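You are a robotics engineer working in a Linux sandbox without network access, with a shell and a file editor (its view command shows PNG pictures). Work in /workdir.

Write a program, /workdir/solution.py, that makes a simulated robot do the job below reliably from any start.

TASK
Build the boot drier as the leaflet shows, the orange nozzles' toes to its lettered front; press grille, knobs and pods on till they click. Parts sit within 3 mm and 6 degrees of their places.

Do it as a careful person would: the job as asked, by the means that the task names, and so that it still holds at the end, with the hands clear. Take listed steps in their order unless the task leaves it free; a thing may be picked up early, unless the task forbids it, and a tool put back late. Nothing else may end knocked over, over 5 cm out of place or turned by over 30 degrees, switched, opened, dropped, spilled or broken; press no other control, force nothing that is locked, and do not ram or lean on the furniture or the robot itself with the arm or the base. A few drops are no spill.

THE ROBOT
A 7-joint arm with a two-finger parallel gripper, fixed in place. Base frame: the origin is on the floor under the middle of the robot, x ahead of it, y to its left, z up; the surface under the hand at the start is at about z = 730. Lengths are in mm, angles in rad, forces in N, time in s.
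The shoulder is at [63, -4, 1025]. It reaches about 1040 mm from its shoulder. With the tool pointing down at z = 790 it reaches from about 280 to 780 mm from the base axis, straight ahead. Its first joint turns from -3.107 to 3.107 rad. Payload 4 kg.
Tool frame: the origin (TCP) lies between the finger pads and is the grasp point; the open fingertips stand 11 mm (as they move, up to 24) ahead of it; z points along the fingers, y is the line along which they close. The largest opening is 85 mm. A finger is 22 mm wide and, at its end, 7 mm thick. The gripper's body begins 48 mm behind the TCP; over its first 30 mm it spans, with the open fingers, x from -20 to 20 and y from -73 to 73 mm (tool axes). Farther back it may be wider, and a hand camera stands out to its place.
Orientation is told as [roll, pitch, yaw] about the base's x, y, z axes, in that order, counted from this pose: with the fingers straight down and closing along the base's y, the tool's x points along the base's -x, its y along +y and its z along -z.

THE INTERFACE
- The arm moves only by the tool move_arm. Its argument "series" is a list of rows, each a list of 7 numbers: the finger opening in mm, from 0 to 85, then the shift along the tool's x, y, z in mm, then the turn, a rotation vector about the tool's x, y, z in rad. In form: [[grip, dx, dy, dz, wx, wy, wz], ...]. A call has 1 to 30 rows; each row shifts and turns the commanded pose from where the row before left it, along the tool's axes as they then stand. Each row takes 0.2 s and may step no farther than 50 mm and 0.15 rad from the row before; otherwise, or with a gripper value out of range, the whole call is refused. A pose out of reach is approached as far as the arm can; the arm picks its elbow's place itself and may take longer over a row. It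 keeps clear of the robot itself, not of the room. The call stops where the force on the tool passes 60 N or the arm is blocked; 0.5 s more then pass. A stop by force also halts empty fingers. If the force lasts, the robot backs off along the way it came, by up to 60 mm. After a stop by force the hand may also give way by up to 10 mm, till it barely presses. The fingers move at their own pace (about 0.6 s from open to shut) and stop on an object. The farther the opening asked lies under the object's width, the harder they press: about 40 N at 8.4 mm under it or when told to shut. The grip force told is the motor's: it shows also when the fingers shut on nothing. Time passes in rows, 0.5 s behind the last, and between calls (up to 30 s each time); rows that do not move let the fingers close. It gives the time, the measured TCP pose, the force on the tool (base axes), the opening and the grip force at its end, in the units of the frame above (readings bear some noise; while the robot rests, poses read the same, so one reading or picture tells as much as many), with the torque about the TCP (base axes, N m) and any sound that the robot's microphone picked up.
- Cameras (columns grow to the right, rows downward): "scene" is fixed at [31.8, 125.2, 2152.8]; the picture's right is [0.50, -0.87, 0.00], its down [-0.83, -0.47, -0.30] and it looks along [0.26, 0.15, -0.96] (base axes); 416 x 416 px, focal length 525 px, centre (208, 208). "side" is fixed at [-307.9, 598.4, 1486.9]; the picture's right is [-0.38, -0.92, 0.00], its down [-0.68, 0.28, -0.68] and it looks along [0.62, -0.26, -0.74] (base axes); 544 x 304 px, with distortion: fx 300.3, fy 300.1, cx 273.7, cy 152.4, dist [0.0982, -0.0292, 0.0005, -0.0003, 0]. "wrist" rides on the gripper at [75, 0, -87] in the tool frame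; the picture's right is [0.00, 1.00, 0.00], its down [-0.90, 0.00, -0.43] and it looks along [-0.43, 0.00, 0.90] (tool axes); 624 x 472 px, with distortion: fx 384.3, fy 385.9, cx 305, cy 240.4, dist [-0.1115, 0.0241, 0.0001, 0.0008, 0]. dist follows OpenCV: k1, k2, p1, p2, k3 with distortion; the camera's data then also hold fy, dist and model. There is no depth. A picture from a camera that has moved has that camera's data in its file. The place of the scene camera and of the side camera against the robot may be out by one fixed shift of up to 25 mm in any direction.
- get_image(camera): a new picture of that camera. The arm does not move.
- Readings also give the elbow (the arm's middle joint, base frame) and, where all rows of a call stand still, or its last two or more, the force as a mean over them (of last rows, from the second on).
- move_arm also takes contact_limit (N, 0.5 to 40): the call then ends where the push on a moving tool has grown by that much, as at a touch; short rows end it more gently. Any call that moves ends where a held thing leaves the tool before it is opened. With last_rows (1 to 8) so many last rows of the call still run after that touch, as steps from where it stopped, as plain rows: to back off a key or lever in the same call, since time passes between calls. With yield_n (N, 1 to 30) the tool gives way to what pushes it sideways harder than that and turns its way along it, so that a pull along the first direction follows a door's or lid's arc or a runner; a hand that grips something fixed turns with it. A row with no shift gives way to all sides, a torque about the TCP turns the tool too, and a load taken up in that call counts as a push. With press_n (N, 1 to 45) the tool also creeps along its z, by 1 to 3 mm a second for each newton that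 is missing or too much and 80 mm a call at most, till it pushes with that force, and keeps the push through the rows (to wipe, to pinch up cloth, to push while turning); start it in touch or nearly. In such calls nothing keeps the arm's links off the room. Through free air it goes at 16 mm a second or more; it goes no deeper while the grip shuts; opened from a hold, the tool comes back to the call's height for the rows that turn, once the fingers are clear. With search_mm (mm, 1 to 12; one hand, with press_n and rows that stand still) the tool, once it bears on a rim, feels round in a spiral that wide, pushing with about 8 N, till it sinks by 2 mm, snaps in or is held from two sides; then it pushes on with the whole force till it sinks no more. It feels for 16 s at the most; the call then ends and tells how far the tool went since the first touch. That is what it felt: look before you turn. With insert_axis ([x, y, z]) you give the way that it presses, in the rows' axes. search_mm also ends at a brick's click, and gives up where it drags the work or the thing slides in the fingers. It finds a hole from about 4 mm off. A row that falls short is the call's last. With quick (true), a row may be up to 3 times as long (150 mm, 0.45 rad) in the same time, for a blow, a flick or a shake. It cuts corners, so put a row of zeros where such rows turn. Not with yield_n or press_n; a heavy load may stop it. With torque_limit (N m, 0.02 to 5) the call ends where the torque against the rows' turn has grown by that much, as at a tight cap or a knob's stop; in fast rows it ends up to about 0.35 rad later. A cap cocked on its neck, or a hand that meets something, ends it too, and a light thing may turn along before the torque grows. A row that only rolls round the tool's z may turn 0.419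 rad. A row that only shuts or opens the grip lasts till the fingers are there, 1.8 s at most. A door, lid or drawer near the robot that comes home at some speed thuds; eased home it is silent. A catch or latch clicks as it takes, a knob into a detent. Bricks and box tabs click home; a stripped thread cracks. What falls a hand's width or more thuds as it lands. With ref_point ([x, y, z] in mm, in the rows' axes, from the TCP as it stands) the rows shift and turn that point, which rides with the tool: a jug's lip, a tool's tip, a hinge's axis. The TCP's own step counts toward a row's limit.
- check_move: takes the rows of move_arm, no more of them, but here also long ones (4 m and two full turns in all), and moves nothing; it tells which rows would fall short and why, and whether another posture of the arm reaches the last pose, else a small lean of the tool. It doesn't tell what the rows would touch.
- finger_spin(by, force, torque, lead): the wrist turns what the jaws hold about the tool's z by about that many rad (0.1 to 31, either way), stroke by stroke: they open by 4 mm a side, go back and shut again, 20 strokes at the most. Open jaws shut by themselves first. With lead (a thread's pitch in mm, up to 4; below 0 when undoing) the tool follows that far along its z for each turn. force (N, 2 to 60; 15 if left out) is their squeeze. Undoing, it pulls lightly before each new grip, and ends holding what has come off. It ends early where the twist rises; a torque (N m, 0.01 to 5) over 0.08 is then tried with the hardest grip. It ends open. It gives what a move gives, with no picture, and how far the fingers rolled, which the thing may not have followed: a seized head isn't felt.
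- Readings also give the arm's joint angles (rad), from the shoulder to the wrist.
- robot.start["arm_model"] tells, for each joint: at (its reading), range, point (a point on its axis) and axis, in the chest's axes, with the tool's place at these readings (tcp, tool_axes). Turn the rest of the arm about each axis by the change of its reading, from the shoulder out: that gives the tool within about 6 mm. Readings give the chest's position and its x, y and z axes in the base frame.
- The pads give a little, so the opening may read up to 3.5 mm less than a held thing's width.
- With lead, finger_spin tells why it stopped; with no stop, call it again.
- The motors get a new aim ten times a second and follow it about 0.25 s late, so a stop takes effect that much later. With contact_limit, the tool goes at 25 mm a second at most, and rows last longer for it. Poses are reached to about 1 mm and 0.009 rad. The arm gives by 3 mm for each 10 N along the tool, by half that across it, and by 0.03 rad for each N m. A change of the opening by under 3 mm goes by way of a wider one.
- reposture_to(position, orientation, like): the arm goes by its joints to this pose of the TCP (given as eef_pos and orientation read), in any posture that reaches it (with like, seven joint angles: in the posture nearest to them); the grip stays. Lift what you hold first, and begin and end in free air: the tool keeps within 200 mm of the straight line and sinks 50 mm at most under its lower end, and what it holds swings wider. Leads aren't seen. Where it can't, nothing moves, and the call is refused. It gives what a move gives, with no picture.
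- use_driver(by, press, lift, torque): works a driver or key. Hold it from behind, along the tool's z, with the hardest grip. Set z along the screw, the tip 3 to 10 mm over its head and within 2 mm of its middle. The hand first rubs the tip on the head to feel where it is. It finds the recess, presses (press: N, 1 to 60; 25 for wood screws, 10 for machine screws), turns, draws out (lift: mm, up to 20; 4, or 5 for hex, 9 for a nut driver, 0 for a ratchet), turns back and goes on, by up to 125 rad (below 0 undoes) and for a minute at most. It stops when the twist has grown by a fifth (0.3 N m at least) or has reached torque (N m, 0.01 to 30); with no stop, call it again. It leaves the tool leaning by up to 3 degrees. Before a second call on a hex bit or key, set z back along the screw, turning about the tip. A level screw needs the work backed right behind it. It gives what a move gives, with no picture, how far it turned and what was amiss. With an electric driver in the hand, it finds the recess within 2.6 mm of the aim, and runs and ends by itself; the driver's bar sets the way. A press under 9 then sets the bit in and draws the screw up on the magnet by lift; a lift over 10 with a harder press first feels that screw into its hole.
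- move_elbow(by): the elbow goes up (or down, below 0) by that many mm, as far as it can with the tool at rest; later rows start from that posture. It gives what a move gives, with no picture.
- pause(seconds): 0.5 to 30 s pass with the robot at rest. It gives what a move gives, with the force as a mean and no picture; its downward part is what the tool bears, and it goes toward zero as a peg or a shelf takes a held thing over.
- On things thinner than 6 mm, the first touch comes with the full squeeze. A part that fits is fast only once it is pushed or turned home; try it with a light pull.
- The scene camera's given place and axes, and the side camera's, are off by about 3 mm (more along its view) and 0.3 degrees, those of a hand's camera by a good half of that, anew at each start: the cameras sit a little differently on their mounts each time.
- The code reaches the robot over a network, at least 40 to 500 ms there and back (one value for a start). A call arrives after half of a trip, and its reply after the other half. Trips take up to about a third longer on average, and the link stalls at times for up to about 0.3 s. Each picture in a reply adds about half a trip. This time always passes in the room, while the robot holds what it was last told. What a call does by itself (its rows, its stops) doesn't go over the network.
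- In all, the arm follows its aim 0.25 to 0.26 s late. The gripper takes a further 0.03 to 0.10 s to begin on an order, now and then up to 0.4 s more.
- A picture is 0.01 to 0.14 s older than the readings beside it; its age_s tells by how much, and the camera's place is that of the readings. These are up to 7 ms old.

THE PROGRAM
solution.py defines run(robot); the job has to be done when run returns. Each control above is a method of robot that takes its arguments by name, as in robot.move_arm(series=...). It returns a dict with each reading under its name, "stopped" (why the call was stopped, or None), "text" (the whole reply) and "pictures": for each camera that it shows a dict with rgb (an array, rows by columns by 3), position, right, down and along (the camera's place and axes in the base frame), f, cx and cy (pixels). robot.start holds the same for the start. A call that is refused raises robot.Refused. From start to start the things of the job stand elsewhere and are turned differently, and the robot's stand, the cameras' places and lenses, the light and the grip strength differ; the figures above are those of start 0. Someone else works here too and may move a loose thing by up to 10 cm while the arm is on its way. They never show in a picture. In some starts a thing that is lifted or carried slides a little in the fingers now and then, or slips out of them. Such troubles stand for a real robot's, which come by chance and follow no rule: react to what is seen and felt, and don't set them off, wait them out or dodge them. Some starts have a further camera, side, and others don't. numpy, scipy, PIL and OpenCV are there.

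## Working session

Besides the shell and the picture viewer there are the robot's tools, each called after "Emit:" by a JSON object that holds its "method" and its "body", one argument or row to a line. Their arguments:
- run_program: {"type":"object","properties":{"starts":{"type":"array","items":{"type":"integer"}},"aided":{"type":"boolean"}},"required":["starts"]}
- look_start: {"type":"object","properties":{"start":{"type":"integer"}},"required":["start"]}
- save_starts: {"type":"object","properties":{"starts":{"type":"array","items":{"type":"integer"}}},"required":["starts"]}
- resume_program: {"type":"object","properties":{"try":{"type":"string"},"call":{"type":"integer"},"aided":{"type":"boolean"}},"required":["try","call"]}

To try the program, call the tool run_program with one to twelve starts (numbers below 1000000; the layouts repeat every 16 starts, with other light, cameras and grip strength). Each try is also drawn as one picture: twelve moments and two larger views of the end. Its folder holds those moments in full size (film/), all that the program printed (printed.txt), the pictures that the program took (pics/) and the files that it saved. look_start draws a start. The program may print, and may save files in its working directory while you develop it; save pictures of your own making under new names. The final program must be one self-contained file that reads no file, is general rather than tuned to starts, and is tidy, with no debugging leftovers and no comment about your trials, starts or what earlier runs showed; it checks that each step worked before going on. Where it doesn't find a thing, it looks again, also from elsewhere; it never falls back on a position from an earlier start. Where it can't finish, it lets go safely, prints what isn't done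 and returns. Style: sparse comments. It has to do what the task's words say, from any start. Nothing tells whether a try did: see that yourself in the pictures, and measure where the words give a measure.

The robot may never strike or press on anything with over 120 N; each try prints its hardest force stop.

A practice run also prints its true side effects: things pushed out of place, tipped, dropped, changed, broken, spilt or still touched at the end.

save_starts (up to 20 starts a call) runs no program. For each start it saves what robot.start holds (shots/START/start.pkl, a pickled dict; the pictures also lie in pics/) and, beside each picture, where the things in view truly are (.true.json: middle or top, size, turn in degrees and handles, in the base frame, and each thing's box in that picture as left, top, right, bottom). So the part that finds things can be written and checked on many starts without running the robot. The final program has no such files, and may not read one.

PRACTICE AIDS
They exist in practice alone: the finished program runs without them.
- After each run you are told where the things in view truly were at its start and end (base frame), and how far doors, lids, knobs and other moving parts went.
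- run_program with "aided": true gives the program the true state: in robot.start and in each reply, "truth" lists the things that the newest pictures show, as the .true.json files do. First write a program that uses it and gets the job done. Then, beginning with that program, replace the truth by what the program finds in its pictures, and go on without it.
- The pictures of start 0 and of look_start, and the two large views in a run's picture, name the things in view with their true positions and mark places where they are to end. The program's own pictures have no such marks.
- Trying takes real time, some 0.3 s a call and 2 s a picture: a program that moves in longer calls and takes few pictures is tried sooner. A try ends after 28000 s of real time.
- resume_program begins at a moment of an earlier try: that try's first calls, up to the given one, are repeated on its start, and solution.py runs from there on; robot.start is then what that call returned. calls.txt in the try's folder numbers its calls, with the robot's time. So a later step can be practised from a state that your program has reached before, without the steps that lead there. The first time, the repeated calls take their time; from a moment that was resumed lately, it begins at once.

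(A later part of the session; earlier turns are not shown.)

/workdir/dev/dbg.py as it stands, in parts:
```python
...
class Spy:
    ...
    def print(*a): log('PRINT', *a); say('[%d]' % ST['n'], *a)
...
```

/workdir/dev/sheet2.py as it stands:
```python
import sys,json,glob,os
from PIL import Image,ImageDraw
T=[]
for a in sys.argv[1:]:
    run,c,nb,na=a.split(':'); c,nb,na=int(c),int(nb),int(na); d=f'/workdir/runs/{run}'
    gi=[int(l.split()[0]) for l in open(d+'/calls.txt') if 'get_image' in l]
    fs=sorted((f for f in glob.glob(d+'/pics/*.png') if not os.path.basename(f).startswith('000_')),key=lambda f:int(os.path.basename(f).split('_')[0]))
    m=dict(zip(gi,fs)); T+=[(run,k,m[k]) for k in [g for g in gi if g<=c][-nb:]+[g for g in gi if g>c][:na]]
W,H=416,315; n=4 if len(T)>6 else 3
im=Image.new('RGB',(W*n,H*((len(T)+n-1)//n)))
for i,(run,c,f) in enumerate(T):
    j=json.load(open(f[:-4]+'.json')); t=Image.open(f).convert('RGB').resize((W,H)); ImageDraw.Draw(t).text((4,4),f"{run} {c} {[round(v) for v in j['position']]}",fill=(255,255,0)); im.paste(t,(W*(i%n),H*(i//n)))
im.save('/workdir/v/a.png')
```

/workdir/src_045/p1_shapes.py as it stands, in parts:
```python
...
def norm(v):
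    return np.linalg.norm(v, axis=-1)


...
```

Emit:
{"method": "run_program", "body": {
  "starts": [78,80,73,74,81],
  "aided": true
}}

```text
start 78: the program ran to its end; ended at 1132 s after 718 calls; force stops 0; side effects: none; picture: runs/046_start78/film.png
truly, at the start (base frame, mm): black riser pipe middle [611.0, 239.0, 789.0], turned -90.0 degrees; drip cup middle [340.0, 50.0, 750.0], turned -1.0 degrees; black riser pipe middle [611.0, 379.0, 789.0], turned -90.0 degrees; drip cup middle [325.0, 127.0, 750.0], turned 94.0 degrees; grey extension pipe middle [611.0, 309.0, 779.0], turned -90.0 degrees; boot nozzle middle [477.0, 382.0, 775.0], turned -90.0 degrees; cone nozzle middle [524.0, 305.0, 783.0], turned -90.0 degrees; black riser pipe middle [422.0, -31.0, 789.0], turned -109.0 degrees; drip cup middle [382.0, -166.0, 750.0], turned 28.0 degrees; black riser pipe middle [394.0, -482.0, 777.0], turned -167.0 degrees; drip cup middle [309.0, -476.0, 738.0], turned -90.0 degrees; grey extension pipe middle [464.0, -314.0, 779.0], turned 116.0 degrees; boot nozzle middle [573.0, -469.0, 763.0], turned 106.0 degrees; cone nozzle middle [547.0, -322.0, 783.0], turned 63.0 degrees; air filter middle [425.0, 171.0, 751.0], turned 77.0 degrees; scent pod middle [542.0, 252.0, 758.0], turned -163.0 degrees
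truly, at the end (base frame, mm): black riser pipe middle [598.0, -75.0, 844.0], turned 67.0 degrees; drip cup middle [599.0, 64.0, 831.0], turned -158.0 degrees; black riser pipe middle [505.0, 130.0, 844.0], turned 50.0 degrees; drip cup middle [505.0, 130.0, 831.0], turned -4.0 degrees; grey extension pipe middle [599.0, 65.0, 909.0], turned 82.0 degrees; boot nozzle middle [585.0, -75.0, 960.0], turned -90.0 degrees; cone nozzle middle [505.0, 129.0, 913.0], turned 52.0 degrees; black riser pipe middle [598.0, 65.0, 844.0], turned 154.0 degrees; drip cup middle [597.0, -74.0, 831.0], turned -129.0 degrees; black riser pipe middle [505.0, -140.0, 844.0], turned 40.0 degrees; drip cup middle [506.0, -140.0, 831.0], turned 98.0 degrees; grey extension pipe middle [597.0, -74.0, 909.0], turned 15.0 degrees; boot nozzle middle [587.0, 64.0, 960.0], turned -90.0 degrees; cone nozzle middle [506.0, -140.0, 913.0], turned -125.0 degrees; air filter middle [550.0, -5.0, 806.0], turned 7.0 degrees; scent pod middle [605.0, 140.0, 813.0], turned -29.0 degrees
[95] filter: the fingers missed the filter
[541] left boot: it slipped out of the fingers
[543] left boot: stopped in row 3: the held thing left the tool; the commanded pose is now the measured one
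[718] The boot drier is built.
calls 718 sim 1132 cpu 79

start 80: the program ran to its end; ended at 1094 s after 674 calls; force stops 0; side effects: none; picture: runs/046_start80/film.png
truly, at the start (base frame, mm): black riser pipe middle [256.0, 576.0, 789.0], turned 63.0 degrees; drip cup middle [117.0, 449.0, 750.0], turned -45.0 degrees; black riser pipe middle [202.0, 408.0, 789.0], turned -126.0 degrees; drip cup middle [18.0, 548.0, 750.0], turned -45.0 degrees; grey extension pipe middle [249.0, 686.0, 779.0], turned -45.0 degrees; boot nozzle middle [103.0, 642.0, 775.0], turned -45.0 degrees; cone nozzle middle [190.0, 622.0, 783.0], turned -45.0 degrees; black riser pipe middle [663.0, 304.0, 789.0], turned -65.0 degrees; drip cup middle [403.0, 110.0, 750.0], turned -11.0 degrees; black riser pipe middle [762.0, 298.0, 777.0], turned -171.0 degrees; drip cup middle [532.0, 62.0, 750.0], turned -115.0 degrees; grey extension pipe middle [370.0, 291.0, 779.0], turned -100.0 degrees; boot nozzle middle [650.0, 96.0, 775.0], turned -45.0 degrees; cone nozzle middle [629.0, 183.0, 783.0], turned -45.0 degrees; air filter middle [175.0, 513.0, 751.0], turned -45.0 degrees; scent pod middle [260.0, 348.0, 758.0], turned -124.0 degrees
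truly, at the end (base frame, mm): black riser pipe middle [511.0, 405.0, 844.0], turned -124.0 degrees; drip cup middle [510.0, 406.0, 831.0], turned 142.0 degrees; black riser pipe middle [413.0, 504.0, 844.0], turned 76.0 degrees; drip cup middle [491.0, 295.0, 831.0], turned 82.0 degrees; grey extension pipe middle [510.0, 405.0, 909.0], turned 158.0 degrees; boot nozzle middle [501.0, 397.0, 960.0], turned -45.0 degrees; cone nozzle middle [491.0, 294.0, 913.0], turned 68.0 degrees; black riser pipe middle [301.0, 484.0, 844.0], turned 135.0 degrees; drip cup middle [413.0, 504.0, 831.0], turned 11.0 degrees; black riser pipe middle [491.0, 294.0, 844.0], turned -8.0 degrees; drip cup middle [300.0, 485.0, 831.0], turned 111.0 degrees; grey extension pipe middle [413.0, 504.0, 909.0], turned 117.0 degrees; boot nozzle middle [404.0, 495.0, 960.0], turned -45.0 degrees; cone nozzle middle [302.0, 485.0, 913.0], turned 172.0 degrees; air filter middle [428.0, 421.0, 806.0], turned 60.0 degrees; scent pod middle [364.0, 562.0, 813.0], turned 56.0 degrees
[299] front right riser: it did not stay in its place
[674] The boot drier is built.
calls 674 sim 1094 cpu 88

start 73: the program ran to its end; ended at 1084 s after 644 calls; force stops 0; side effects: none; picture: runs/046_start73/film.png
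truly, at the start (base frame, mm): black riser pipe middle [168.0, 482.0, 789.0], turned 41.0 degrees; drip cup middle [226.0, 627.0, 750.0], turned 146.0 degrees; black riser pipe middle [164.0, 771.0, 789.0], turned -45.0 degrees; drip cup middle [-18.0, 583.0, 750.0], turned -45.0 degrees; grey extension pipe middle [214.0, 721.0, 779.0], turned -45.0 degrees; boot nozzle middle [68.0, 678.0, 775.0], turned -45.0 degrees; cone nozzle middle [155.0, 657.0, 783.0], turned -45.0 degrees; black riser pipe middle [726.0, 268.0, 789.0], turned -100.0 degrees; drip cup middle [248.0, 322.0, 750.0], turned 69.0 degrees; black riser pipe middle [513.0, 66.0, 789.0], turned 123.0 degrees; drip cup middle [742.0, 138.0, 738.0], turned -9.0 degrees; grey extension pipe middle [690.0, 351.0, 767.0], turned -6.0 degrees; boot nozzle middle [614.0, 131.0, 775.0], turned -45.0 degrees; cone nozzle middle [592.0, 227.0, 783.0], turned 166.0 degrees; air filter middle [140.0, 549.0, 751.0], turned -45.0 degrees; scent pod middle [214.0, 418.0, 758.0], turned -42.0 degrees
truly, at the end (base frame, mm): black riser pipe middle [377.0, 540.0, 844.0], turned -56.0 degrees; drip cup middle [476.0, 442.0, 831.0], turned -35.0 degrees; black riser pipe middle [266.0, 520.0, 844.0], turned -157.0 degrees; drip cup middle [266.0, 520.0, 831.0], turned 122.0 degrees; grey extension pipe middle [476.0, 441.0, 909.0], turned 38.0 degrees; boot nozzle middle [467.0, 432.0, 960.0], turned -45.0 degrees; cone nozzle middle [456.0, 330.0, 913.0], turned 68.0 degrees; black riser pipe middle [476.0, 441.0, 844.0], turned 11.0 degrees; drip cup middle [377.0, 539.0, 831.0], turned -118.0 degrees; black riser pipe middle [456.0, 329.0, 844.0], turned -35.0 degrees; drip cup middle [456.0, 330.0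, 831.0], turned 158.0 degrees; grey extension pipe middle [376.0, 539.0, 909.0], turned -111.0 degrees; boot nozzle middle [368.0, 530.0, 960.0], turned -46.0 degrees; cone nozzle middle [266.0, 520.0, 913.0], turned 8.0 degrees; air filter middle [392.0, 456.0, 806.0], turned -75.0 degrees; scent pod middle [329.0, 598.0, 813.0], turned -163.0 degrees
[44] blue knob: it slipped out of the fingers
[205] grille: the fingers missed the grille
[644] The boot drier is built.
calls 644 sim 1084 cpu 65

start 74: the program ran to its end; ended at 1427 s after 733 calls; force stops 0; side effects: none; picture: runs/046_start74/film.png
truly, at the start (base frame, mm): black riser pipe middle [333.0, 261.0, 789.0], turned 178.0 degrees; drip cup middle [330.0, 121.0, 750.0], turned -60.0 degrees; black riser pipe middle [611.0, 479.0, 789.0], turned -90.0 degrees; drip cup middle [350.0, 475.0, 750.0], turned -90.0 degrees; grey extension pipe middle [611.0, 409.0, 779.0], turned -90.0 degrees; boot nozzle middle [477.0, 482.0, 775.0], turned -90.0 degrees; cone nozzle middle [524.0, 405.0, 783.0], turned -90.0 degrees; black riser pipe middle [731.0, -168.0, 748.0], turned 86.0 degrees; drip cup middle [388.0, -376.0, 738.0], turned 99.0 degrees; black riser pipe middle [408.0, -155.0, 789.0], turned 14.0 degrees; drip cup middle [315.0, -77.0, 750.0], turned -81.0 degrees; grey extension pipe middle [472.0, -436.0, 749.0], turned 174.0 degrees; boot nozzle middle [489.0, -279.0, 775.0], turned 83.0 degrees; cone nozzle middle [524.0, -215.0, 783.0], turned -90.0 degrees; air filter middle [544.0, 339.0, 751.0], turned 166.0 degrees; scent pod middle [411.0, 254.0, 758.0], turned -35.0 degrees
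truly, at the end (base frame, mm): black riser pipe middle [598.0, 165.0, 844.0], turned 58.0 degrees; drip cup middle [599.0, 164.0, 831.0], turned 157.0 degrees; black riser pipe middle [505.0, 230.0, 844.0], turned 157.0 degrees; drip cup middle [505.0, 229.0, 831.0], turned 82.0 degrees; grey extension pipe middle [599.0, 165.0, 909.0], turned 30.0 degrees; boot nozzle middle [586.0, 24.0, 960.0], turned -90.0 degrees; cone nozzle middle [505.0, -40.0, 913.0], turned 23.0 degrees; black riser pipe middle [505.0, -40.0, 844.0], turned 28.0 degrees; drip cup middle [505.0, -39.0, 831.0], turned -119.0 degrees; black riser pipe middle [598.0, 25.0, 844.0], turned -143.0 degrees; drip cup middle [599.0, 26.0, 831.0], turned 47.0 degrees; grey extension pipe middle [599.0, 25.0, 909.0], turned 116.0 degrees; boot nozzle middle [587.0, 165.0, 960.0], turned -90.0 degrees; cone nozzle middle [505.0, 231.0, 913.0], turned 127.0 degrees; air filter middle [551.0, 95.0, 806.0], turned -141.0 degrees; scent pod middle [605.0, 240.0, 813.0], turned -169.0 degrees
[425] front right cup: some other part has been moved
[733] The boot drier is built.
calls 733 sim 1426 cpu 114

start 81: the program ran to its end; ended at 1068 s after 660 calls; force stops 0; side effects: none; picture: runs/046_start81/film.png
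truly, at the start (base frame, mm): black riser pipe middle [199.0, 661.0, 789.0], turned 50.0 degrees; drip cup middle [97.0, 455.0, 750.0], turned -63.0 degrees; black riser pipe middle [129.0, 806.0, 789.0], turned -45.0 degrees; drip cup middle [-53.0, 619.0, 750.0], turned -45.0 degrees; grey extension pipe middle [178.0, 757.0, 779.0], turned -45.0 degrees; boot nozzle middle [32.0, 713.0, 775.0], turned -45.0 degrees; cone nozzle middle [120.0, 692.0, 783.0], turned -45.0 degrees; black riser pipe middle [334.0, 308.0, 789.0], turned 133.0 degrees; drip cup middle [402.0, 134.0, 750.0], turned 64.0 degrees; black riser pipe middle [751.0, 315.0, 777.0], turned -180.0 degrees; drip cup middle [569.0, 26.0, 738.0], turned 178.0 degrees; grey extension pipe middle [607.0, 327.0, 779.0], turned 0.0 degrees; boot nozzle middle [582.0, 148.0, 775.0], turned 47.0 degrees; cone nozzle middle [494.0, 296.0, 783.0], turned -35.0 degrees; air filter middle [10.0, 471.0, 747.0], turned -23.0 degrees; scent pod middle [194.0, 445.0, 758.0], turned -40.0 degrees
truly, at the end (base frame, mm): black riser pipe middle [441.0, 476.0, 844.0], turned -123.0 degrees; drip cup middle [341.0, 574.0, 831.0], turned -78.0 degrees; black riser pipe middle [230.0, 555.0, 844.0], turned -157.0 degrees; drip cup middle [230.0, 554.0, 831.0], turned 128.0 degrees; grey extension pipe middle [341.0, 575.0, 909.0], turned -127.0 degrees; boot nozzle middle [332.0, 567.0, 960.0], turned -45.0 degrees; cone nozzle middle [420.0, 364.0, 913.0], turned 83.0 degrees; black riser pipe middle [341.0, 574.0, 844.0], turned -2.0 degrees; drip cup middle [441.0, 477.0, 831.0], turned -48.0 degrees; black riser pipe middle [420.0, 364.0, 844.0], turned -67.0 degrees; drip cup middle [421.0, 364.0,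 831.0], turned -23.0 degrees; grey extension pipe middle [441.0, 476.0, 909.0], turned 55.0 degrees; boot nozzle middle [433.0, 468.0, 960.0], turned -46.0 degrees; cone nozzle middle [230.0, 555.0, 913.0], turned -153.0 degrees; air filter middle [357.0, 492.0, 806.0], turned -174.0 degrees; scent pod middle [293.0, 633.0, 813.0], turned -160.0 degrees
[412] left extension: the extension is not where it was
[660] The boot drier is built.
calls 660 sim 1068 cpu 74
```

```bash
cd /workdir
awk '$1>=80 && $1<=100' runs/046_start78/log.txt | cut -c1-260; echo; awk '$1>=268 && $1<=345' runs/046_start80/log.txt | cut -c1-260; echo; awk '$1>=190 && $1<=250' runs/046_start73/log.txt | cut -c1-260
```

```text
82 126s    . {'contact_limit': 6.0} [491.4, 43.8, 826.6] F [1.3, 0.7, -2.5] op 27.6 snap stopped in row 4: the force on the tool changed by as much as was asked; the commanded pose now lies on the ro 
82 126s  low [-0.  -2.3 18.5] [-0.5 -0.2 17.5] [-0.4 -0.2 13.6] [-0.6  0.4 -1.1]! lean0.1
82 126s  home True [-0.6  0.4 -1.1] snap
86 130s  placed vs held [ 0.28 -0.74  1.05] vs seat [-0.31 -0.32 -0.  ] sc0.72 
86 130s == filter
86 130s  plan filter p[425.1 171.8 742.8] lean0.0 yaw0.0 sc1.00 tilt0 beta0 op 54 roll2.2 
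89 134s  sight d [-0.2 -0.2 -0. ] sc1.00
95 144s PRINT filter: the fingers missed the filter
97 146s  SURVEY

270 437s  hold [-14.91   0.    69.63] vs plan [0.62 0.   0.41] vs seen [-0.22  0.08 -0.06] rot [ 0.1  0.1 -0.3] sc0.69
271 440s  low route (23, 911)
274 446s  track d [-14.17   0.1    9.1 ] rot [ -0.  -13.6  -0. ] sc0.51
274 446s  base 1 views as is d [0. 0. 0.] yaw 0.00 sc0.58
274 446s  base 1 views fit d [-0.1 -0.6  0. ] yaw 0.16 sc0.65
274 446s  low route (8, 925)
277 450s  track d [ 0. -0. -0.] rot [ 0.  0. -0.] sc0.91
277 450s  base 1 views as is d [0. 0. 0.] yaw 0.00 sc0.58
277 450s  base 1 views fit d [ 0.1 -0.7  0. ] yaw 0.09 sc0.70
281 456s    . {'contact_limit': 6.0} [496.8, 282.3, 893.3] F [-0.2, 0.4, -0.8] op 31.7  stopped in row 5: the force on the tool changed by as much as was asked; the commanded pose now lies on the ro 
281 456s  low [-0.3 -0.4 26.6] [-0.3  0.8 23.7] [ 0.3 -0.1 22.9] [ 0.1 -0.4 12.8]! lean0.2
283 457s  track d [ 0. -0. -0.] rot [ 0. -0. -0.] sc0.89
284 466s    . {'press_n': 10, 'search_mm': 5, 'insert_axis': [-0.4767906374543459, 0.0026370467061164193, 0.8790129316571789]} [496.4, 286.8, 852.9] F [0.9, 0.2, 1.6] op 31.7  stopped in row 2: it sank and bears again, or is held from two sides; the commanded 
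285 468s    . {'contact_limit': 4} [497.0, 287.5, 853.0] F [0.1, 0.3, 0.8] op 31.7  stopped in row 1: the force on the tool changed by as much as was asked; the commanded pose now lies on the ro 
286 470s  low [-0.3  0.8 -2.2] lean8.7
286 470s  home True [-0.3  0.8 -2.2] 
290 473s  placed vs held [-0.16 -0.01  2.23] vs seat [-0.46  0.78 -0.  ] sc0.20 
290 473s  INSPECT front right riser
299 489s  onpost front right riser 3 views d [-0.2 -0.5  8. ] lean1.0 misfit2.65 sc0.12
299 489s PRINT front right riser: it did not stay in its place
300 490s  SURVEY
330 529s  base 10 views as is d [0. 0. 0.] yaw 0.00 sc0.59
330 529s  base 10 views fit d [0.3 0.2 0. ] yaw 0.03 sc0.62
330 529s  onpost rear left riser 10 views d [ 0.4 -0.3  0.4] lean0.2 misfit0.17 sc0.69
330 529s  onpost rear right riser 10 views d [1.  0.6 0.3] lean0.7 misfit0.24 sc0.59
330 529s  onpost front left riser 10 views d [0.8 0.3 0.1] lean0.4 misfit0.19 sc0.85
330 529s  onpost front right riser 10 views d [-2.5 -2.7  6.2] lean0.2 misfit2.38 sc0.19
330 529s stock 11 of 11 ['riser p[466.3 389.3 814.6] lean92.3 yaw48.0 sc0.42']
330 529s == front right riser
339 566s  examine riser p[466.3 389.3 814.6] lean92.3 yaw48.0 sc0.42 -> riser p[470.  393.2 815.4] lean92.2 yaw43.4 sc0.65
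339 566s  plan riser p[470.  393.2 815.4] lean92.2 yaw43.4 sc0.65 tilt25 beta68 op 52.6 roll5.2 VIA riser p[547.5 182.5 745.4] lean10.0 yaw90.0 sc0.00
342 578s  sight d [ 0.2 -0.6 -0. ] sc0.79

192 319s    . {'contact_limit': 6.0} [534.1, 392.3, 838.4] F [-1.4, 0.1, -0.4] op 21.6 snap stopped in row 4: the force on the tool changed by as much as was asked; the commanded pose now lies on the ro 
192 319s  low [-0.7 -0.  19.1] [-0.6 -0.1 15.4] [ 0.4 -0.  13.6] [-0.2 -0.3 -0.1]! lean0.0
192 319s  home True [-0.2 -0.3 -0.1] snap
196 323s  placed vs held [-0.55  0.23  0.09] vs seat [-0.78 -0.12 -0.  ] sc0.86 
196 323s == grille
196 323s  plan grille p[354.1 252.  742.6] lean0.0 yaw-0.8 sc0.80 tilt0 beta0 op 70 roll5.0 
199 328s  sight d [-0.4 -0.5 -0. ] sc1.00
205 339s PRINT grille: the fingers missed the grille
207 342s  SURVEY
237 385s  onpost filter 10 views d [-0.7 -0.1 -1.6] lean0.5 misfit0.58 sc1.00
237 385s  onpost grille 10 views d [2.9 2.3 2.2] lean1.5 misfit1.39 sc0.10
237 385s stock 15 of 15 []
237 385s == grille
237 385s  plan grille p[392.9 177.7 742.6] lean0.0 yaw0.0 sc0.87 tilt0 beta0 op 70 roll1.6 
240 394s  sight d [-0.3 -0.5  0. ] sc0.95
247 406s  hold [-0.55  0.   27.31] vs plan [-0.55  0.    0.7 ] vs seen [-0.02 -0.17 -0.  ] rot [-0.   0.1  0.2] sc0.90
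248 408s  low route (13, 871)
```

```bash
cd /workdir && awk '$1>=258 && $1<=271' runs/046_start80/log.txt | cut -c1-260; python dev/sheet2.py 046_start80:270:1:5; grep -n "def measure_hold" -A75 src/p3_find.py
```

```text
260 421s  placed vs held [ 0.69 -0.73  0.11] vs seat [ 0.16  0.07 -0.  ] sc0.76 
260 421s == front right riser
260 421s  plan riser p[762.6 296.6 730. ] lean0.0 yaw0.0 sc0.84 tilt15 beta15 op 52.6 roll2.6 
263 428s  sight d [-1.  -0.2  0. ] sc0.99
270 437s  hold [-14.91   0.    69.63] vs plan [0.62 0.   0.41] vs seen [-0.22  0.08 -0.06] rot [ 0.1  0.1 -0.3] sc0.69
271 440s  low route (23, 911)
357:def measure_hold(grasp, view, world):
358-    """The pose in the tool's frame of a resting part on which the fingers have just closed."""
359-    p, R = view.hand
360-    hold = grasp.part.seen_from(p, R)
361-    hold.p[1] = grasp.hold.p[1]
362-    level = cross(R[:, 1], Z) / norm(cross(R[:, 1], Z))
363-    axes = np.array([level, R[:, 1], cross(level, R[:, 1])]).T
364-    spin = 1e-4 if hold.shape.round else 0.03
365-    spread = [2, 0.5, 0.03, 1e-4, 1e-4, spin] if world.stands(grasp.part) else [2, 0.5, 0.3, 0.003, 0.02, 0.01]
366-    part = refine(hold.carried(p, R), [view], spread, world.screens(grasp.part), (6, 4, 3, 2), axes, p)
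367-    hold = part.seen_from(p, R)
368-    hold.score = tightness(part, [view])
369-    return hold
370-
371-
372-def track_hold(hold, before, view, world):
373-    """Follows a gripped part from one picture to the next; it can only have slid or swung between the pads."""
374-    (p, R), start = view.hand, hold.carried(*before.hand)
375-    if outline(before, start, world.screens(start))[3] < 0.7 * outline(before, start)[3]:
376-        return hold  # it was hidden, so there is nothing to compare
377-    marked = imprinted(start, before).seen_from(*before.hand).carried(p, R)
378-    points, normals, _ = marked.shape.imprint
379-    pivot, slides = p + R[:, 2] * 12, grid(np.arange(-6, 6.1, 0.5), [0], np.arange(-24, 24.1, 2))
380-    tried = []
381-    for swing in np.arange(-0.24, 0.25, 0.03):
382-        swung = marked.seen_from(pivot, R).carried(pivot, R @ turn(Y * swing))
383-        uv = view.project(swung.world(points) + (slides @ R.T)[:, None])
384-        step = norm(view.sample(view.smooth, uv + normals) - view.sample(view.smooth, uv - normals))
385-        score = (step / (step + 15)).mean(1) - 0.002 * norm(slides) - 0.1 * abs(swing)
386-        swung.p, swung.score = swung.p + R @ slides[score.argmax()], score.max()
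387-        tried.append(swung)
388-    roll = 0.006 if hold.shape.round else 0.06
389-    fits = [marked] + [refine(body, [view], [3, 0.3, 3, roll, 0.05, roll], (), (3, 2, 1.5, 1.5), R, pivot)
390-                       for body in [marked] + sorted(tried, key=lambda body: -body.score)[:3]]
391-    scores = [tightness(body, [view]) for body in fits]
392-    best = np.argmax(np.add(scores, [0.07, 0.02, 0, 0, 0]))
393-    moved = Body(hold.shape, fits[best].p, fits[best].R).seen_from(p, R)
394-    moved.score = scores[best]
395-    return moved
```

View /workdir/v/a.png

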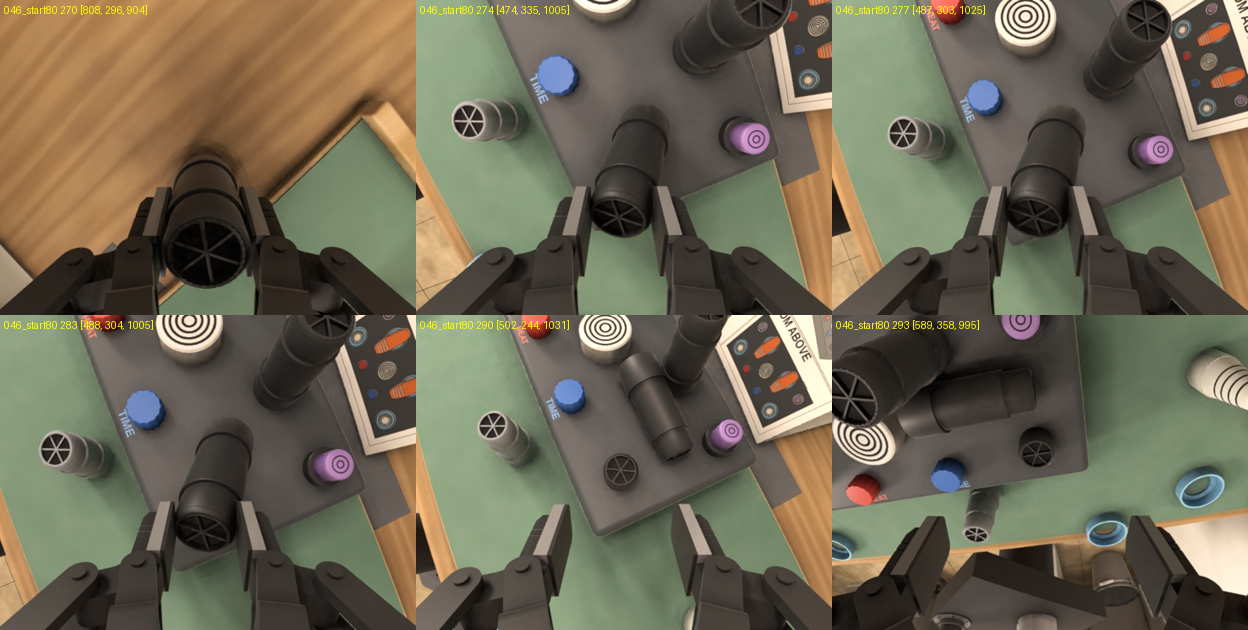

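```bash
cd /workdir && python dev/sheet2.py 036_start80:213:2:6; grep -h "track d" runs/034_*/log.txt runs/046_*/log.txt runs/015_*/log.txt runs/014_*/log.txt runs/024_*/log.txt | python -c "
import sys,re,numpy as np
R=[]
for l in sys.stdin:
    m=re.findall(r'\[([^\]]*)\]',l); d=np.array(m[0].split(),float); r=np.array(m[1].split(),float); sc=float(l.split('sc')[-1]); R.append([*d,*r,sc])
R=np.array(R); n=np.linalg.norm(R[:,:3],axis=1); print(len(R), (n>2).sum())
np.set_printoptions(suppress=True,precision=2,linewidth=200)
print(np.percentile(R[n<=2,6],[0,1,5,25,50]))
B=R[n>2]; print(B[np.argsort(B[:,6])])
"
```

```text
958 40
[0.32 0.57 0.67 0.76 0.81]
[[ -1.07  -0.03  -2.12  -0.     1.5    0.     0.37]
 [ -9.76  -0.21 -11.2   -0.    -8.8   -0.     0.46]
 [-14.17   0.1    9.1   -0.   -13.6   -0.     0.51]
 [  0.87   0.07   5.36   0.     1.4   -0.     0.65]
 [  0.11  -0.05  -2.31   0.1    0.1   -0.     0.68]
 [  0.21  -0.12   3.57   0.1    0.1   -0.     0.69]
 [  8.18  -0.12  -0.26   0.1    8.2   -0.     0.69]
 [  0.02   0.    -4.16  -0.1    0.4    0.     0.7 ]
 [  0.68  -0.12   3.27   0.1    0.6    0.     0.71]
 [  0.09  -0.07   3.29   0.1    0.4    0.     0.72]
 [  1.67   0.59   1.18   0.2   -1.9    0.3    0.73]
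 [ -1.09   0.11  10.67   0.     7.1   -0.1    0.73]
 [  0.2   -0.    -2.95  -0.     0.2    0.     0.75]
 [  1.36   0.91  -4.1   -1.1   -4.5    0.3    0.75]
 [  0.34   0.02  -6.08  -0.     0.3   -0.     0.75]
 [  0.27  -0.44   6.64   0.4   -0.1    0.1    0.75]
 [ -2.02  -0.06   4.21   0.2   -0.8   -0.1    0.75]
 [  0.98  -0.43  -1.72   0.2    1.4   -0.4    0.76]
 [  0.4    0.32   2.08  -0.4    0.1    0.     0.77]
 [ -4.48  -0.43   0.38   0.5   -5.     0.2    0.77]
 [ -0.43  -0.     3.28  -0.1    0.6   -0.     0.78]
 [  0.08  -0.24   7.58   0.3   -0.    -0.1    0.79]
 [ -1.89   2.77  -0.21  -2.5   -1.7   -0.2    0.79]
 [ -1.67   1.98  -1.5   -1.8   -2.8    0.6    0.81]
 [ -0.33   0.12   2.26  -0.1    0.1    0.1    0.81]
 [ -0.05   0.12   5.67  -0.2    0.     0.1    0.82]
 [  0.63   0.02   4.75  -0.1    0.4    0.     0.82]
 [ -1.75   2.37  -0.63  -2.2   -1.9   -0.5    0.83]
 [ -0.23   1.86  -1.47  -1.6   -0.6   -0.1    0.83]
 [  0.08  -0.04  -2.69  -0.    -0.    -0.     0.85]
 [ -0.31   2.24  -0.94  -2.    -0.6   -0.     0.85]
 [ -0.38   1.69  -1.03  -1.5   -0.5   -0.1    0.85]
 [  0.2   -0.07   3.22   0.2   -0.2   -0.1    0.85]
 [ -0.19   2.24  -1.54  -2.    -0.8    0.3    0.86]
 [ -0.09  -0.01  -2.16  -0.    -0.2    0.     0.88]
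 [  0.05   0.     3.05  -0.1    0.1   -0.     0.91]
 [  0.01   0.03  -2.    -0.3   -0.3   -0.     0.94]
 [ -2.52   0.03  -0.58   0.1  -11.8   -0.     0.94]
 [  0.     0.16   2.55  -0.7    0.2    0.     0.94]
 [  0.06  -0.03  -4.09   0.1    0.2   -0.     0.96]]
```

View /workdir/v/a.png

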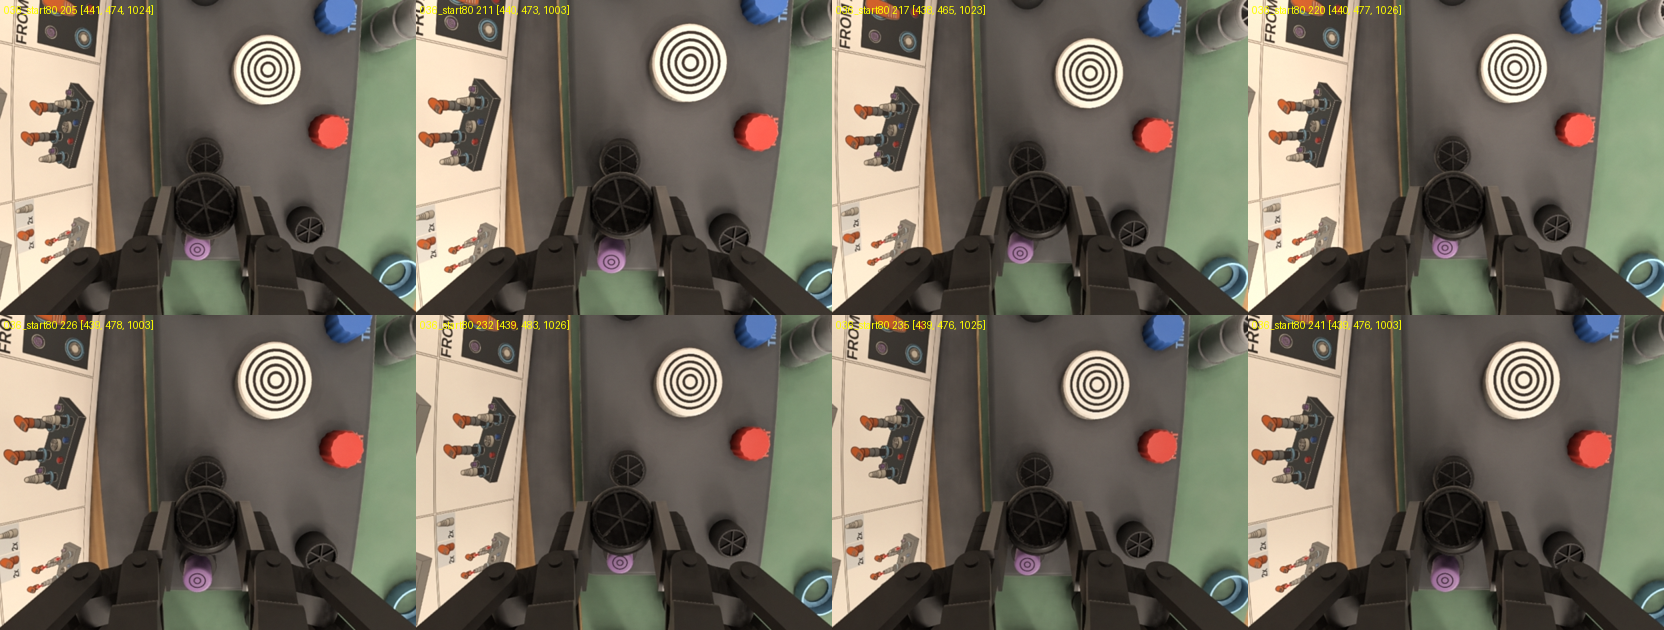

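```bash
cd /workdir && sed -n 1,293p src/p2_vision.py
```

```text
# ---------------------------------------------------------------- pictures

# Hues as (log R/G, log B/G) against the tray's felt; neutral things differ by their log brightness against it.
HUES = dict(felt=[(0, 0)], neutral=[(0.21, 0.12)], wood=[(0.42, -0.19), (0.32, -0.08), (0.47, -0.28)],
            purple=[(0.41, 0.45)], yellow=[(0.3, -0.62), (0.26, -0.42)], orange=[(0.66, -0.3), (0.9, -0.5)],
            sky=[(-0.08, 0.3), (-0.25, 0.36)], red=[(0.8, 0.05), (1.2, 0.05)], blue=[(-0.25, 0.62), (-0.5, 0.75)])
SHADES = dict(stud=(-9, -0.62), black=(-9, -0.4), grey=(-0.85, 0.55), pale=(-0.5, 9), white=(-0.1, 9),
              steel=(-0.5, 9))


def hue_lead(name):
    """A table over all hues of how much nearer each lies to this hue than to any other."""
    hues = grid(np.arange(200), np.arange(200)).reshape(200, 200, 1, 2) / 50 - 2
    gaps = {key: norm(hues - HUES[key]).min(2) for key in HUES}
    own = gaps.pop(name)
    return (np.min(list(gaps.values()), 0) - own).astype(np.float32)


LEADS = {name: hue_lead(name) for name in HUES}


def felt_mask(rgb):
    red, green, blue = cv2.split(np.log(cv2.GaussianBlur(np.asarray(rgb, np.float32), (0, 0), 1) + 8))
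    return (np.abs(green - (red + blue) / 2 - 0.21) < 0.1) & (green > np.maximum(red + 0.04, blue)) & (green > 3.75)


class Eye:
    """What is learned about a camera: its mounting error (mm, mrad) and how the felt looks to it."""

    def __init__(self):
        self.error, self.felt = np.zeros(6), None


class View:
    def __init__(self, picture, eye, opening=None):
        self.rgb = np.asarray(picture['rgb'], np.uint8)
        self.given = np.array(picture['position'], float)
        u, _, vt = np.linalg.svd(np.array([picture['right'], picture['down'], picture['along']], float))
        self.given_axes = u @ vt
        self.focal = np.array([picture['f'], picture.get('fy', picture['f'])], float)
        self.centre = np.array([picture['cx'], picture['cy']], float)
        self.lens = np.array(picture.get('dist', np.zeros(5)), float)
        self.smooth = cv2.GaussianBlur(self.rgb.astype(np.float32), (0, 0), 0.7)
        self.eye, self.cache, self.used = eye, {}, None
        self.open = np.zeros(self.rgb.shape[:2], np.uint8)
        self.open[4:-4, 4:-4] = 1
        if opening is not None:
            R = self.given_axes.T @ CAMERA_AXES
            p = self.given - R @ CAMERA
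            self.hand = p, R
            for piece in finger_pieces(opening):
                corners = np.clip(self.project(piece @ R.T + p), -3000, 3000).astype(np.int32)
                cv2.fillConvexPoly(self.open, cv2.convexHull(corners), 0)
            self.open = cv2.erode(self.open, np.ones((7, 7), np.uint8))

    def pose(self):
        error = self.eye.error
        if self.used is not error:
            self.used = error
            self.posed = self.given + error[:3] @ self.given_axes, turn(-error[3:] / 1000) @ self.given_axes
        return self.posed

    def project(self, points):
        position, axes = self.pose()
        q = (points - position) @ axes.T
        depth = np.maximum(q[..., 2], 5)
        x, y = q[..., 0] / depth, q[..., 1] / depth
        r2 = np.minimum(x * x + y * y, 2)
        k1, k2, p1, p2, k3 = self.lens
        gain = 1 + r2 * (k1 + r2 * (k2 + r2 * k3)) + 2 * p1 * y + 2 * p2 * x
        return np.stack([x * gain + p2 * r2, y * gain + p1 * r2], -1) * self.focal + self.centre

    def rays(self, uv):
        K = np.array([[self.focal[0], 0, self.centre[0]], [0, self.focal[1], self.centre[1]], [0, 0, 1]])
        xy = cv2.undistortPoints(np.array(uv, float).reshape(-1, 1, 2), K, self.lens).reshape(-1, 2)
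        return np.c_[xy, np.ones(len(xy))] @ self.pose()[1]

    def on_plane(self, uv, z):
        position, rays = self.pose()[0], self.rays(uv)
        return position + rays * ((z - position[2]) / np.minimum(rays[:, 2], -1e-3))[:, None]

    @staticmethod
    def sample(image, uv):
        flat = np.asarray(uv, np.float32).reshape(-1, 2)
        rows = np.resize(flat, (len(flat) // 512 + 1, 512, 2))
        values = cv2.remap(image, rows, None, cv2.INTER_LINEAR)
        return values.reshape(-1, *image.shape[2:])[:len(flat)].reshape(uv.shape[:-1] + image.shape[2:])

    def shows(self, uv):
        return self.sample(self.open, uv) > 0

    def tones(self):
        if 'tones' not in self.cache:
            log = np.log(self.smooth + 8) - self.eye.felt.astype(np.float32)
            self.cache['tones'] = np.dstack([log[..., 0] - log[..., 1], log[..., 2] - log[..., 1], log.mean(2)])
        return self.cache['tones']

    def colour(self, name):
        """How well each pixel fits a named colour, from 0 to 1."""
        if name not in self.cache:
            a, b, light = cv2.split(self.tones())
            lead = cv2.remap(LEADS['neutral' if name in SHADES else name], (b + 2) * 50, (a + 2) * 50,
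                             cv2.INTER_LINEAR, borderMode=cv2.BORDER_REPLICATE)
            if name in SHADES:
                low, high = SHADES[name]
                lead = np.minimum(lead + np.clip(-0.3 * light - 0.1, 0, 0.15),
                                  0.4 * np.minimum(light - low, high - light))
            self.cache[name] = np.clip(lead / 0.12 + 0.5, 0, 1)
        return self.cache[name]

    def edges(self, uv, normals, reach, colour, bounds):
        """Offset along each normal to the likeliest edge, and its strength; bounds have the colour inside."""
        steps = np.arange(-reach - 2, reach + 2.01, 0.25)
        lines = uv[:, None] + steps[:, None] * normals[:, None]
        across = normals[:, None, ::-1] * [1, -1]
        profile = sum(self.sample(self.smooth, lines + k * across) for k in (-1, 0, 1)) / 3
        slope, steps = norm(profile[:, 12:-4] - profile[:, 4:-12]), steps[8:-8]
        own = self.sample(self.colour(colour), lines)
        bounding = np.where(bounds[:, None], 0.25 + np.maximum(own[:, :-16] - own[:, 16:], 0), 1)
        peaks = slope >= ndimage.maximum_filter1d(slope, 5, axis=1)
        level = profile[:, 8:-8].mean(2) + 30
        best = (peaks * bounding * slope / (0.6 * level + slope) * np.exp(-0.6 * (steps / reach) ** 2)).argmax(1)
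        each = np.arange(len(best))
        weight = np.maximum(slope - 0.7 * slope[each, best, None], 0) * (np.abs(steps - steps[best, None]) < 1.1)
        return (weight * steps).sum(1) / (weight.sum(1) + 1e-9), slope[each, best] / level[each, best]


def trace(points, uv, step):
    """Evenly spaced samples on a closed convex curve in the picture: places in space, pixels, outward normals."""
    edge = np.roll(uv, -1, 0) - uv
    length = norm(edge) + 1e-9
    run = np.r_[0, np.cumsum(length)]
    at = np.linspace(0, run[-1], int(np.clip(run[-1] / step, 12, 400)), endpoint=False)
    i = np.searchsorted(run, at, 'right') - 1
    t = ((at - run[i]) / length[i])[:, None]
    normals = edge[i, ::-1] * [1, -1] / length[i, None]
    pixels = uv[i] + edge[i] * t
    normals *= np.sign(((pixels - uv.mean(0)) * normals).sum())
    return points[i] * (1 - t) + points[(i + 1) % len(uv)] * t, pixels, normals


def outline(view, body, hiding=(), step=3.0, marks=True):
    """Visible edge points of a body, their normals in the picture, which bound it, and the share that shows."""
    camera, hulls, found = view.pose()[0], [], []
    for piece in body.shape.pieces:
        points = body.world(piece)
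        uv = view.project(points)
        order = cv2.convexHull(uv.astype(np.float32), returnPoints=False)[:, 0]
        hulls.append(trace(points[order], uv[order], step))

    def outside(uv, hull):
        return (uv @ hull[2].T - (hull[1] * hull[2]).sum(1)).max(1)

    for hull in hulls:
        points, uv, normals = hull
        keep = np.all([outside(uv, other) > 0.3 for other in hulls if other is not hull] + [uv[:, 0] < np.inf], 0)
        found.append((points[keep], normals[keep], keep[keep]))
    for curve, side, *window in body.shape.marks if marks else ():
        points = body.world(curve)
        if angle(camera - body.world(curve.mean(0)), side * body.R[:, 2]) < 1.25:
            points, uv, normals = trace(points, view.project(points), step)
            keep = np.min([outside(uv, hull) for hull in hulls], 0) < -1.5
            for rim in map(body.world, window):
                keep &= outside(uv, trace(rim, view.project(rim), step)) < -2
            found.append((points[keep], normals[keep], ~keep[keep]))
    points, normals, bounds = joined(found)
    keep = view.shows(view.project(points))
    if len(hiding) and keep.any():
        rays = camera - points
        sight = points[:, None] + rays[:, None] / norm(rays)[:, None, None] * np.geomspace(3, 170, 22)[:, None]
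        keep &= distance(hiding, sight).min(1) > -0.5
    return points[keep], normals[keep], bounds[keep], keep.mean()


def edge_terms(view, body, hiding, reach):
    """Edge points, their offsets in pixels from the edges seen, the offsets' gradients in space, and weights."""
    if body.shape.imprint:
        points, normals, bounds = body.shape.imprint
        points = body.world(points)
    else:
        points, normals, bounds, _ = outline(view, body, hiding)
    if len(points) == 0:
        return points, np.zeros(0), points, np.zeros(0)
    uv = view.project(points)
    offset, strength = view.edges(uv, normals, reach, body.shape.colour, bounds)
    slope = np.stack([((view.project(points + 0.01 * e) - uv) * normals).sum(1) / 0.01 for e in (X, Y, Z)], 1)
    return points, offset, slope, np.clip(strength / 0.15, 0, 1) ** 2


def imprinted(body, view):
    """The body with the edges that a view shows on it in place of those of its model."""
    log, inside = np.log(view.smooth + 20), np.zeros_like(view.open)
    for piece in body.shape.pieces:
        cv2.fillConvexPoly(inside, cv2.convexHull(view.project(body.world(piece)).astype(np.int32)), 1)
    dx, dy = (cv2.Sobel(log, -1, *order) for order in ((1, 0), (0, 1)))
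    found = cv2.Canny((dx * 100).astype(np.int16), (dy * 100).astype(np.int16), 30, 45, L2gradient=True)
    rows, columns = np.nonzero(found & view.open & cv2.dilate(inside, np.ones((7, 7), np.uint8)))
    rows, columns = rows[::len(rows) // 500 + 1], columns[::len(rows) // 500 + 1]
    at = rows, columns, np.hypot(dx, dy)[rows, columns].argmax(1)
    uv, normals = np.c_[columns, rows].astype(float), np.c_[dx[at], dy[at]] / np.hypot(dx[at], dy[at])[:, None]
    bounds = np.zeros(len(uv), bool)
    uv += normals * view.edges(uv, normals, 1, body.shape.colour, bounds)[0][:, None]
    lines = view.pose()[0] + view.rays(uv)[:, None] * np.arange(60, 220, 0.5)[:, None]
    first = np.maximum(body.distance(lines), 0).argmin(1)
    shape = copy.copy(body.shape)
    shape.imprint = body.local(lines[np.arange(len(uv)), first]), normals, bounds
    return Body(shape, body.p, body.R)


def share_met(offset, slope, weight):
    slack = np.maximum(0.9, 0.7 * norm(slope))
    return (np.sqrt(weight) * np.exp(-(offset / slack) ** 2)).sum() / (len(offset) + 3)


def tightness(body, views, hiding=()):
    """The share of a body's edges that lie right on edges in the pictures."""
    return share_met(*joined(edge_terms(view, body, hiding, 3) for view in views)[1:])


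def solve(J, offset, weight, reach, spread, drift):
    """One robust least-squares step under a Gaussian prior, from which the estimate has drifted so far."""
    prior, step = np.diag(1 / np.asarray(spread, float) ** 2), np.zeros(J.shape[1])
    for scale in (0.7, 0.45, 0.3, 0.3):
        w = weight / (1 + ((offset - J @ step) / (scale * reach)) ** 2) ** 2 / 3
        step = np.linalg.solve(J.T @ (J * w[:, None]) + prior, J.T @ (w * offset) - prior @ drift)
    return step


def refine(body, views, spread, hiding=(), reaches=(6, 4, 3, 2, 2), axes=np.eye(3), pivot=None):
    """Fits a body to the pictures' edges; spread is its freedom (mm, rad) along and about the axes."""
    fitted, drift = Body(body.shape, body.p, body.R), np.zeros(6)
    pivot = np.zeros(3) if pivot is None else body.local(pivot)
    for reach in reaches:
        centre = fitted.world(pivot)
        points, offset, slope, weight = joined(edge_terms(view, fitted, hiding, reach) for view in views)
        step = solve(np.c_[slope @ axes, cross(points - centre, slope) @ axes], offset, weight, reach, spread, drift)
        drift = drift + step
        fitted.R = turn(axes @ step[3:]) @ fitted.R
        fitted.p = centre + axes @ step[:3] - fitted.R @ pivot
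    return fitted


def calibrate(base, views):
    """Fits the camera's mounting error, and with it the base, to the base's studs and the open fingers."""
    eye, near = views[0].eye, copy.copy(views[0])
    near.smooth, near.cache = np.mean([view.smooth for view in views], 0), {}
    near.open = np.ones_like(near.open)
    for reach in (14, 9, 6, 4, 3, 2, 2, 1.5):
        sightings, rows = [(near, Body(STRIPS, *near.hand))] + [(view, base) for view in views if reach < 9], []
        for view, body in sightings:
            (points, offset, slope, weight), (camera, M) = edge_terms(view, body, (), reach), view.pose()
            J = np.c_[-slope @ M.T, -cross(points - camera, slope) @ M.T / 1000,
                      slope * (body is base), cross(points - base.p, slope)[:, 2] * (body is base)]
            rows.append((J, offset, weight * (1 if body is base else 8)))
        step = solve(*joined(rows), reach, [2, 2, 4, 3, 3, 3, 9, 9, 9, 0.1], np.r_[eye.error, 0, 0, 0, 0])
        eye.error, base = eye.error + step[:6], Body(BASE, base.p + step[6:9], turn(Z * step[9]) @ base.R)
    return base


def match(body, views, hiding=(), shifts=np.zeros((1, 3)), margin=2.0):
    """For each shift of a body, how well its outline encloses its colour (0 to 1); also how much of it is seen."""
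    total, seen = np.zeros(len(shifts)), 0.0
    for view in views:
        points, normals, _, share = outline(view, body, hiding, 5.0, marks=False)
        if share < 0.3:
            continue
        own = view.colour(body.shape.colour)
        uv = view.project(points + shifts[:, None])
        inner, outer = uv - margin * normals, uv + margin * normals
        contrast = norm((view.sample(view.tones(), inner) - view.sample(view.tones(), outer)) * [1.5, 1.5, 1])
        filled = np.maximum(view.sample(own, inner), view.sample(own, inner - margin * normals))
        total += share * (filled * np.clip(contrast / 0.3, 0, 1) * view.shows(uv)).mean(1)
        seen += share
    return total / max(seen, 1e-6), seen


def plan_view(views, name, cells, z):
    """A colour as the views agree on it at height z over a grid of cells; also how many views show each cell."""
    points = np.dstack([cells, np.broadcast_to(z, cells.shape[:2])])
    total, count = np.zeros(cells.shape[:2], np.float32), np.zeros(cells.shape[:2], np.float32)
    for view in views:
        uv = view.project(points)
        shown = view.shows(uv)
        total += shown * view.sample(view.colour(name), uv)
        count += shown
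    return total / np.maximum(count, 1), count


def cells_about(centre, half, step):
    axis = np.arange(-half, half + 0.01, step)
    return grid(axis, axis).reshape(len(axis), len(axis), 2) + centre[:2]
```

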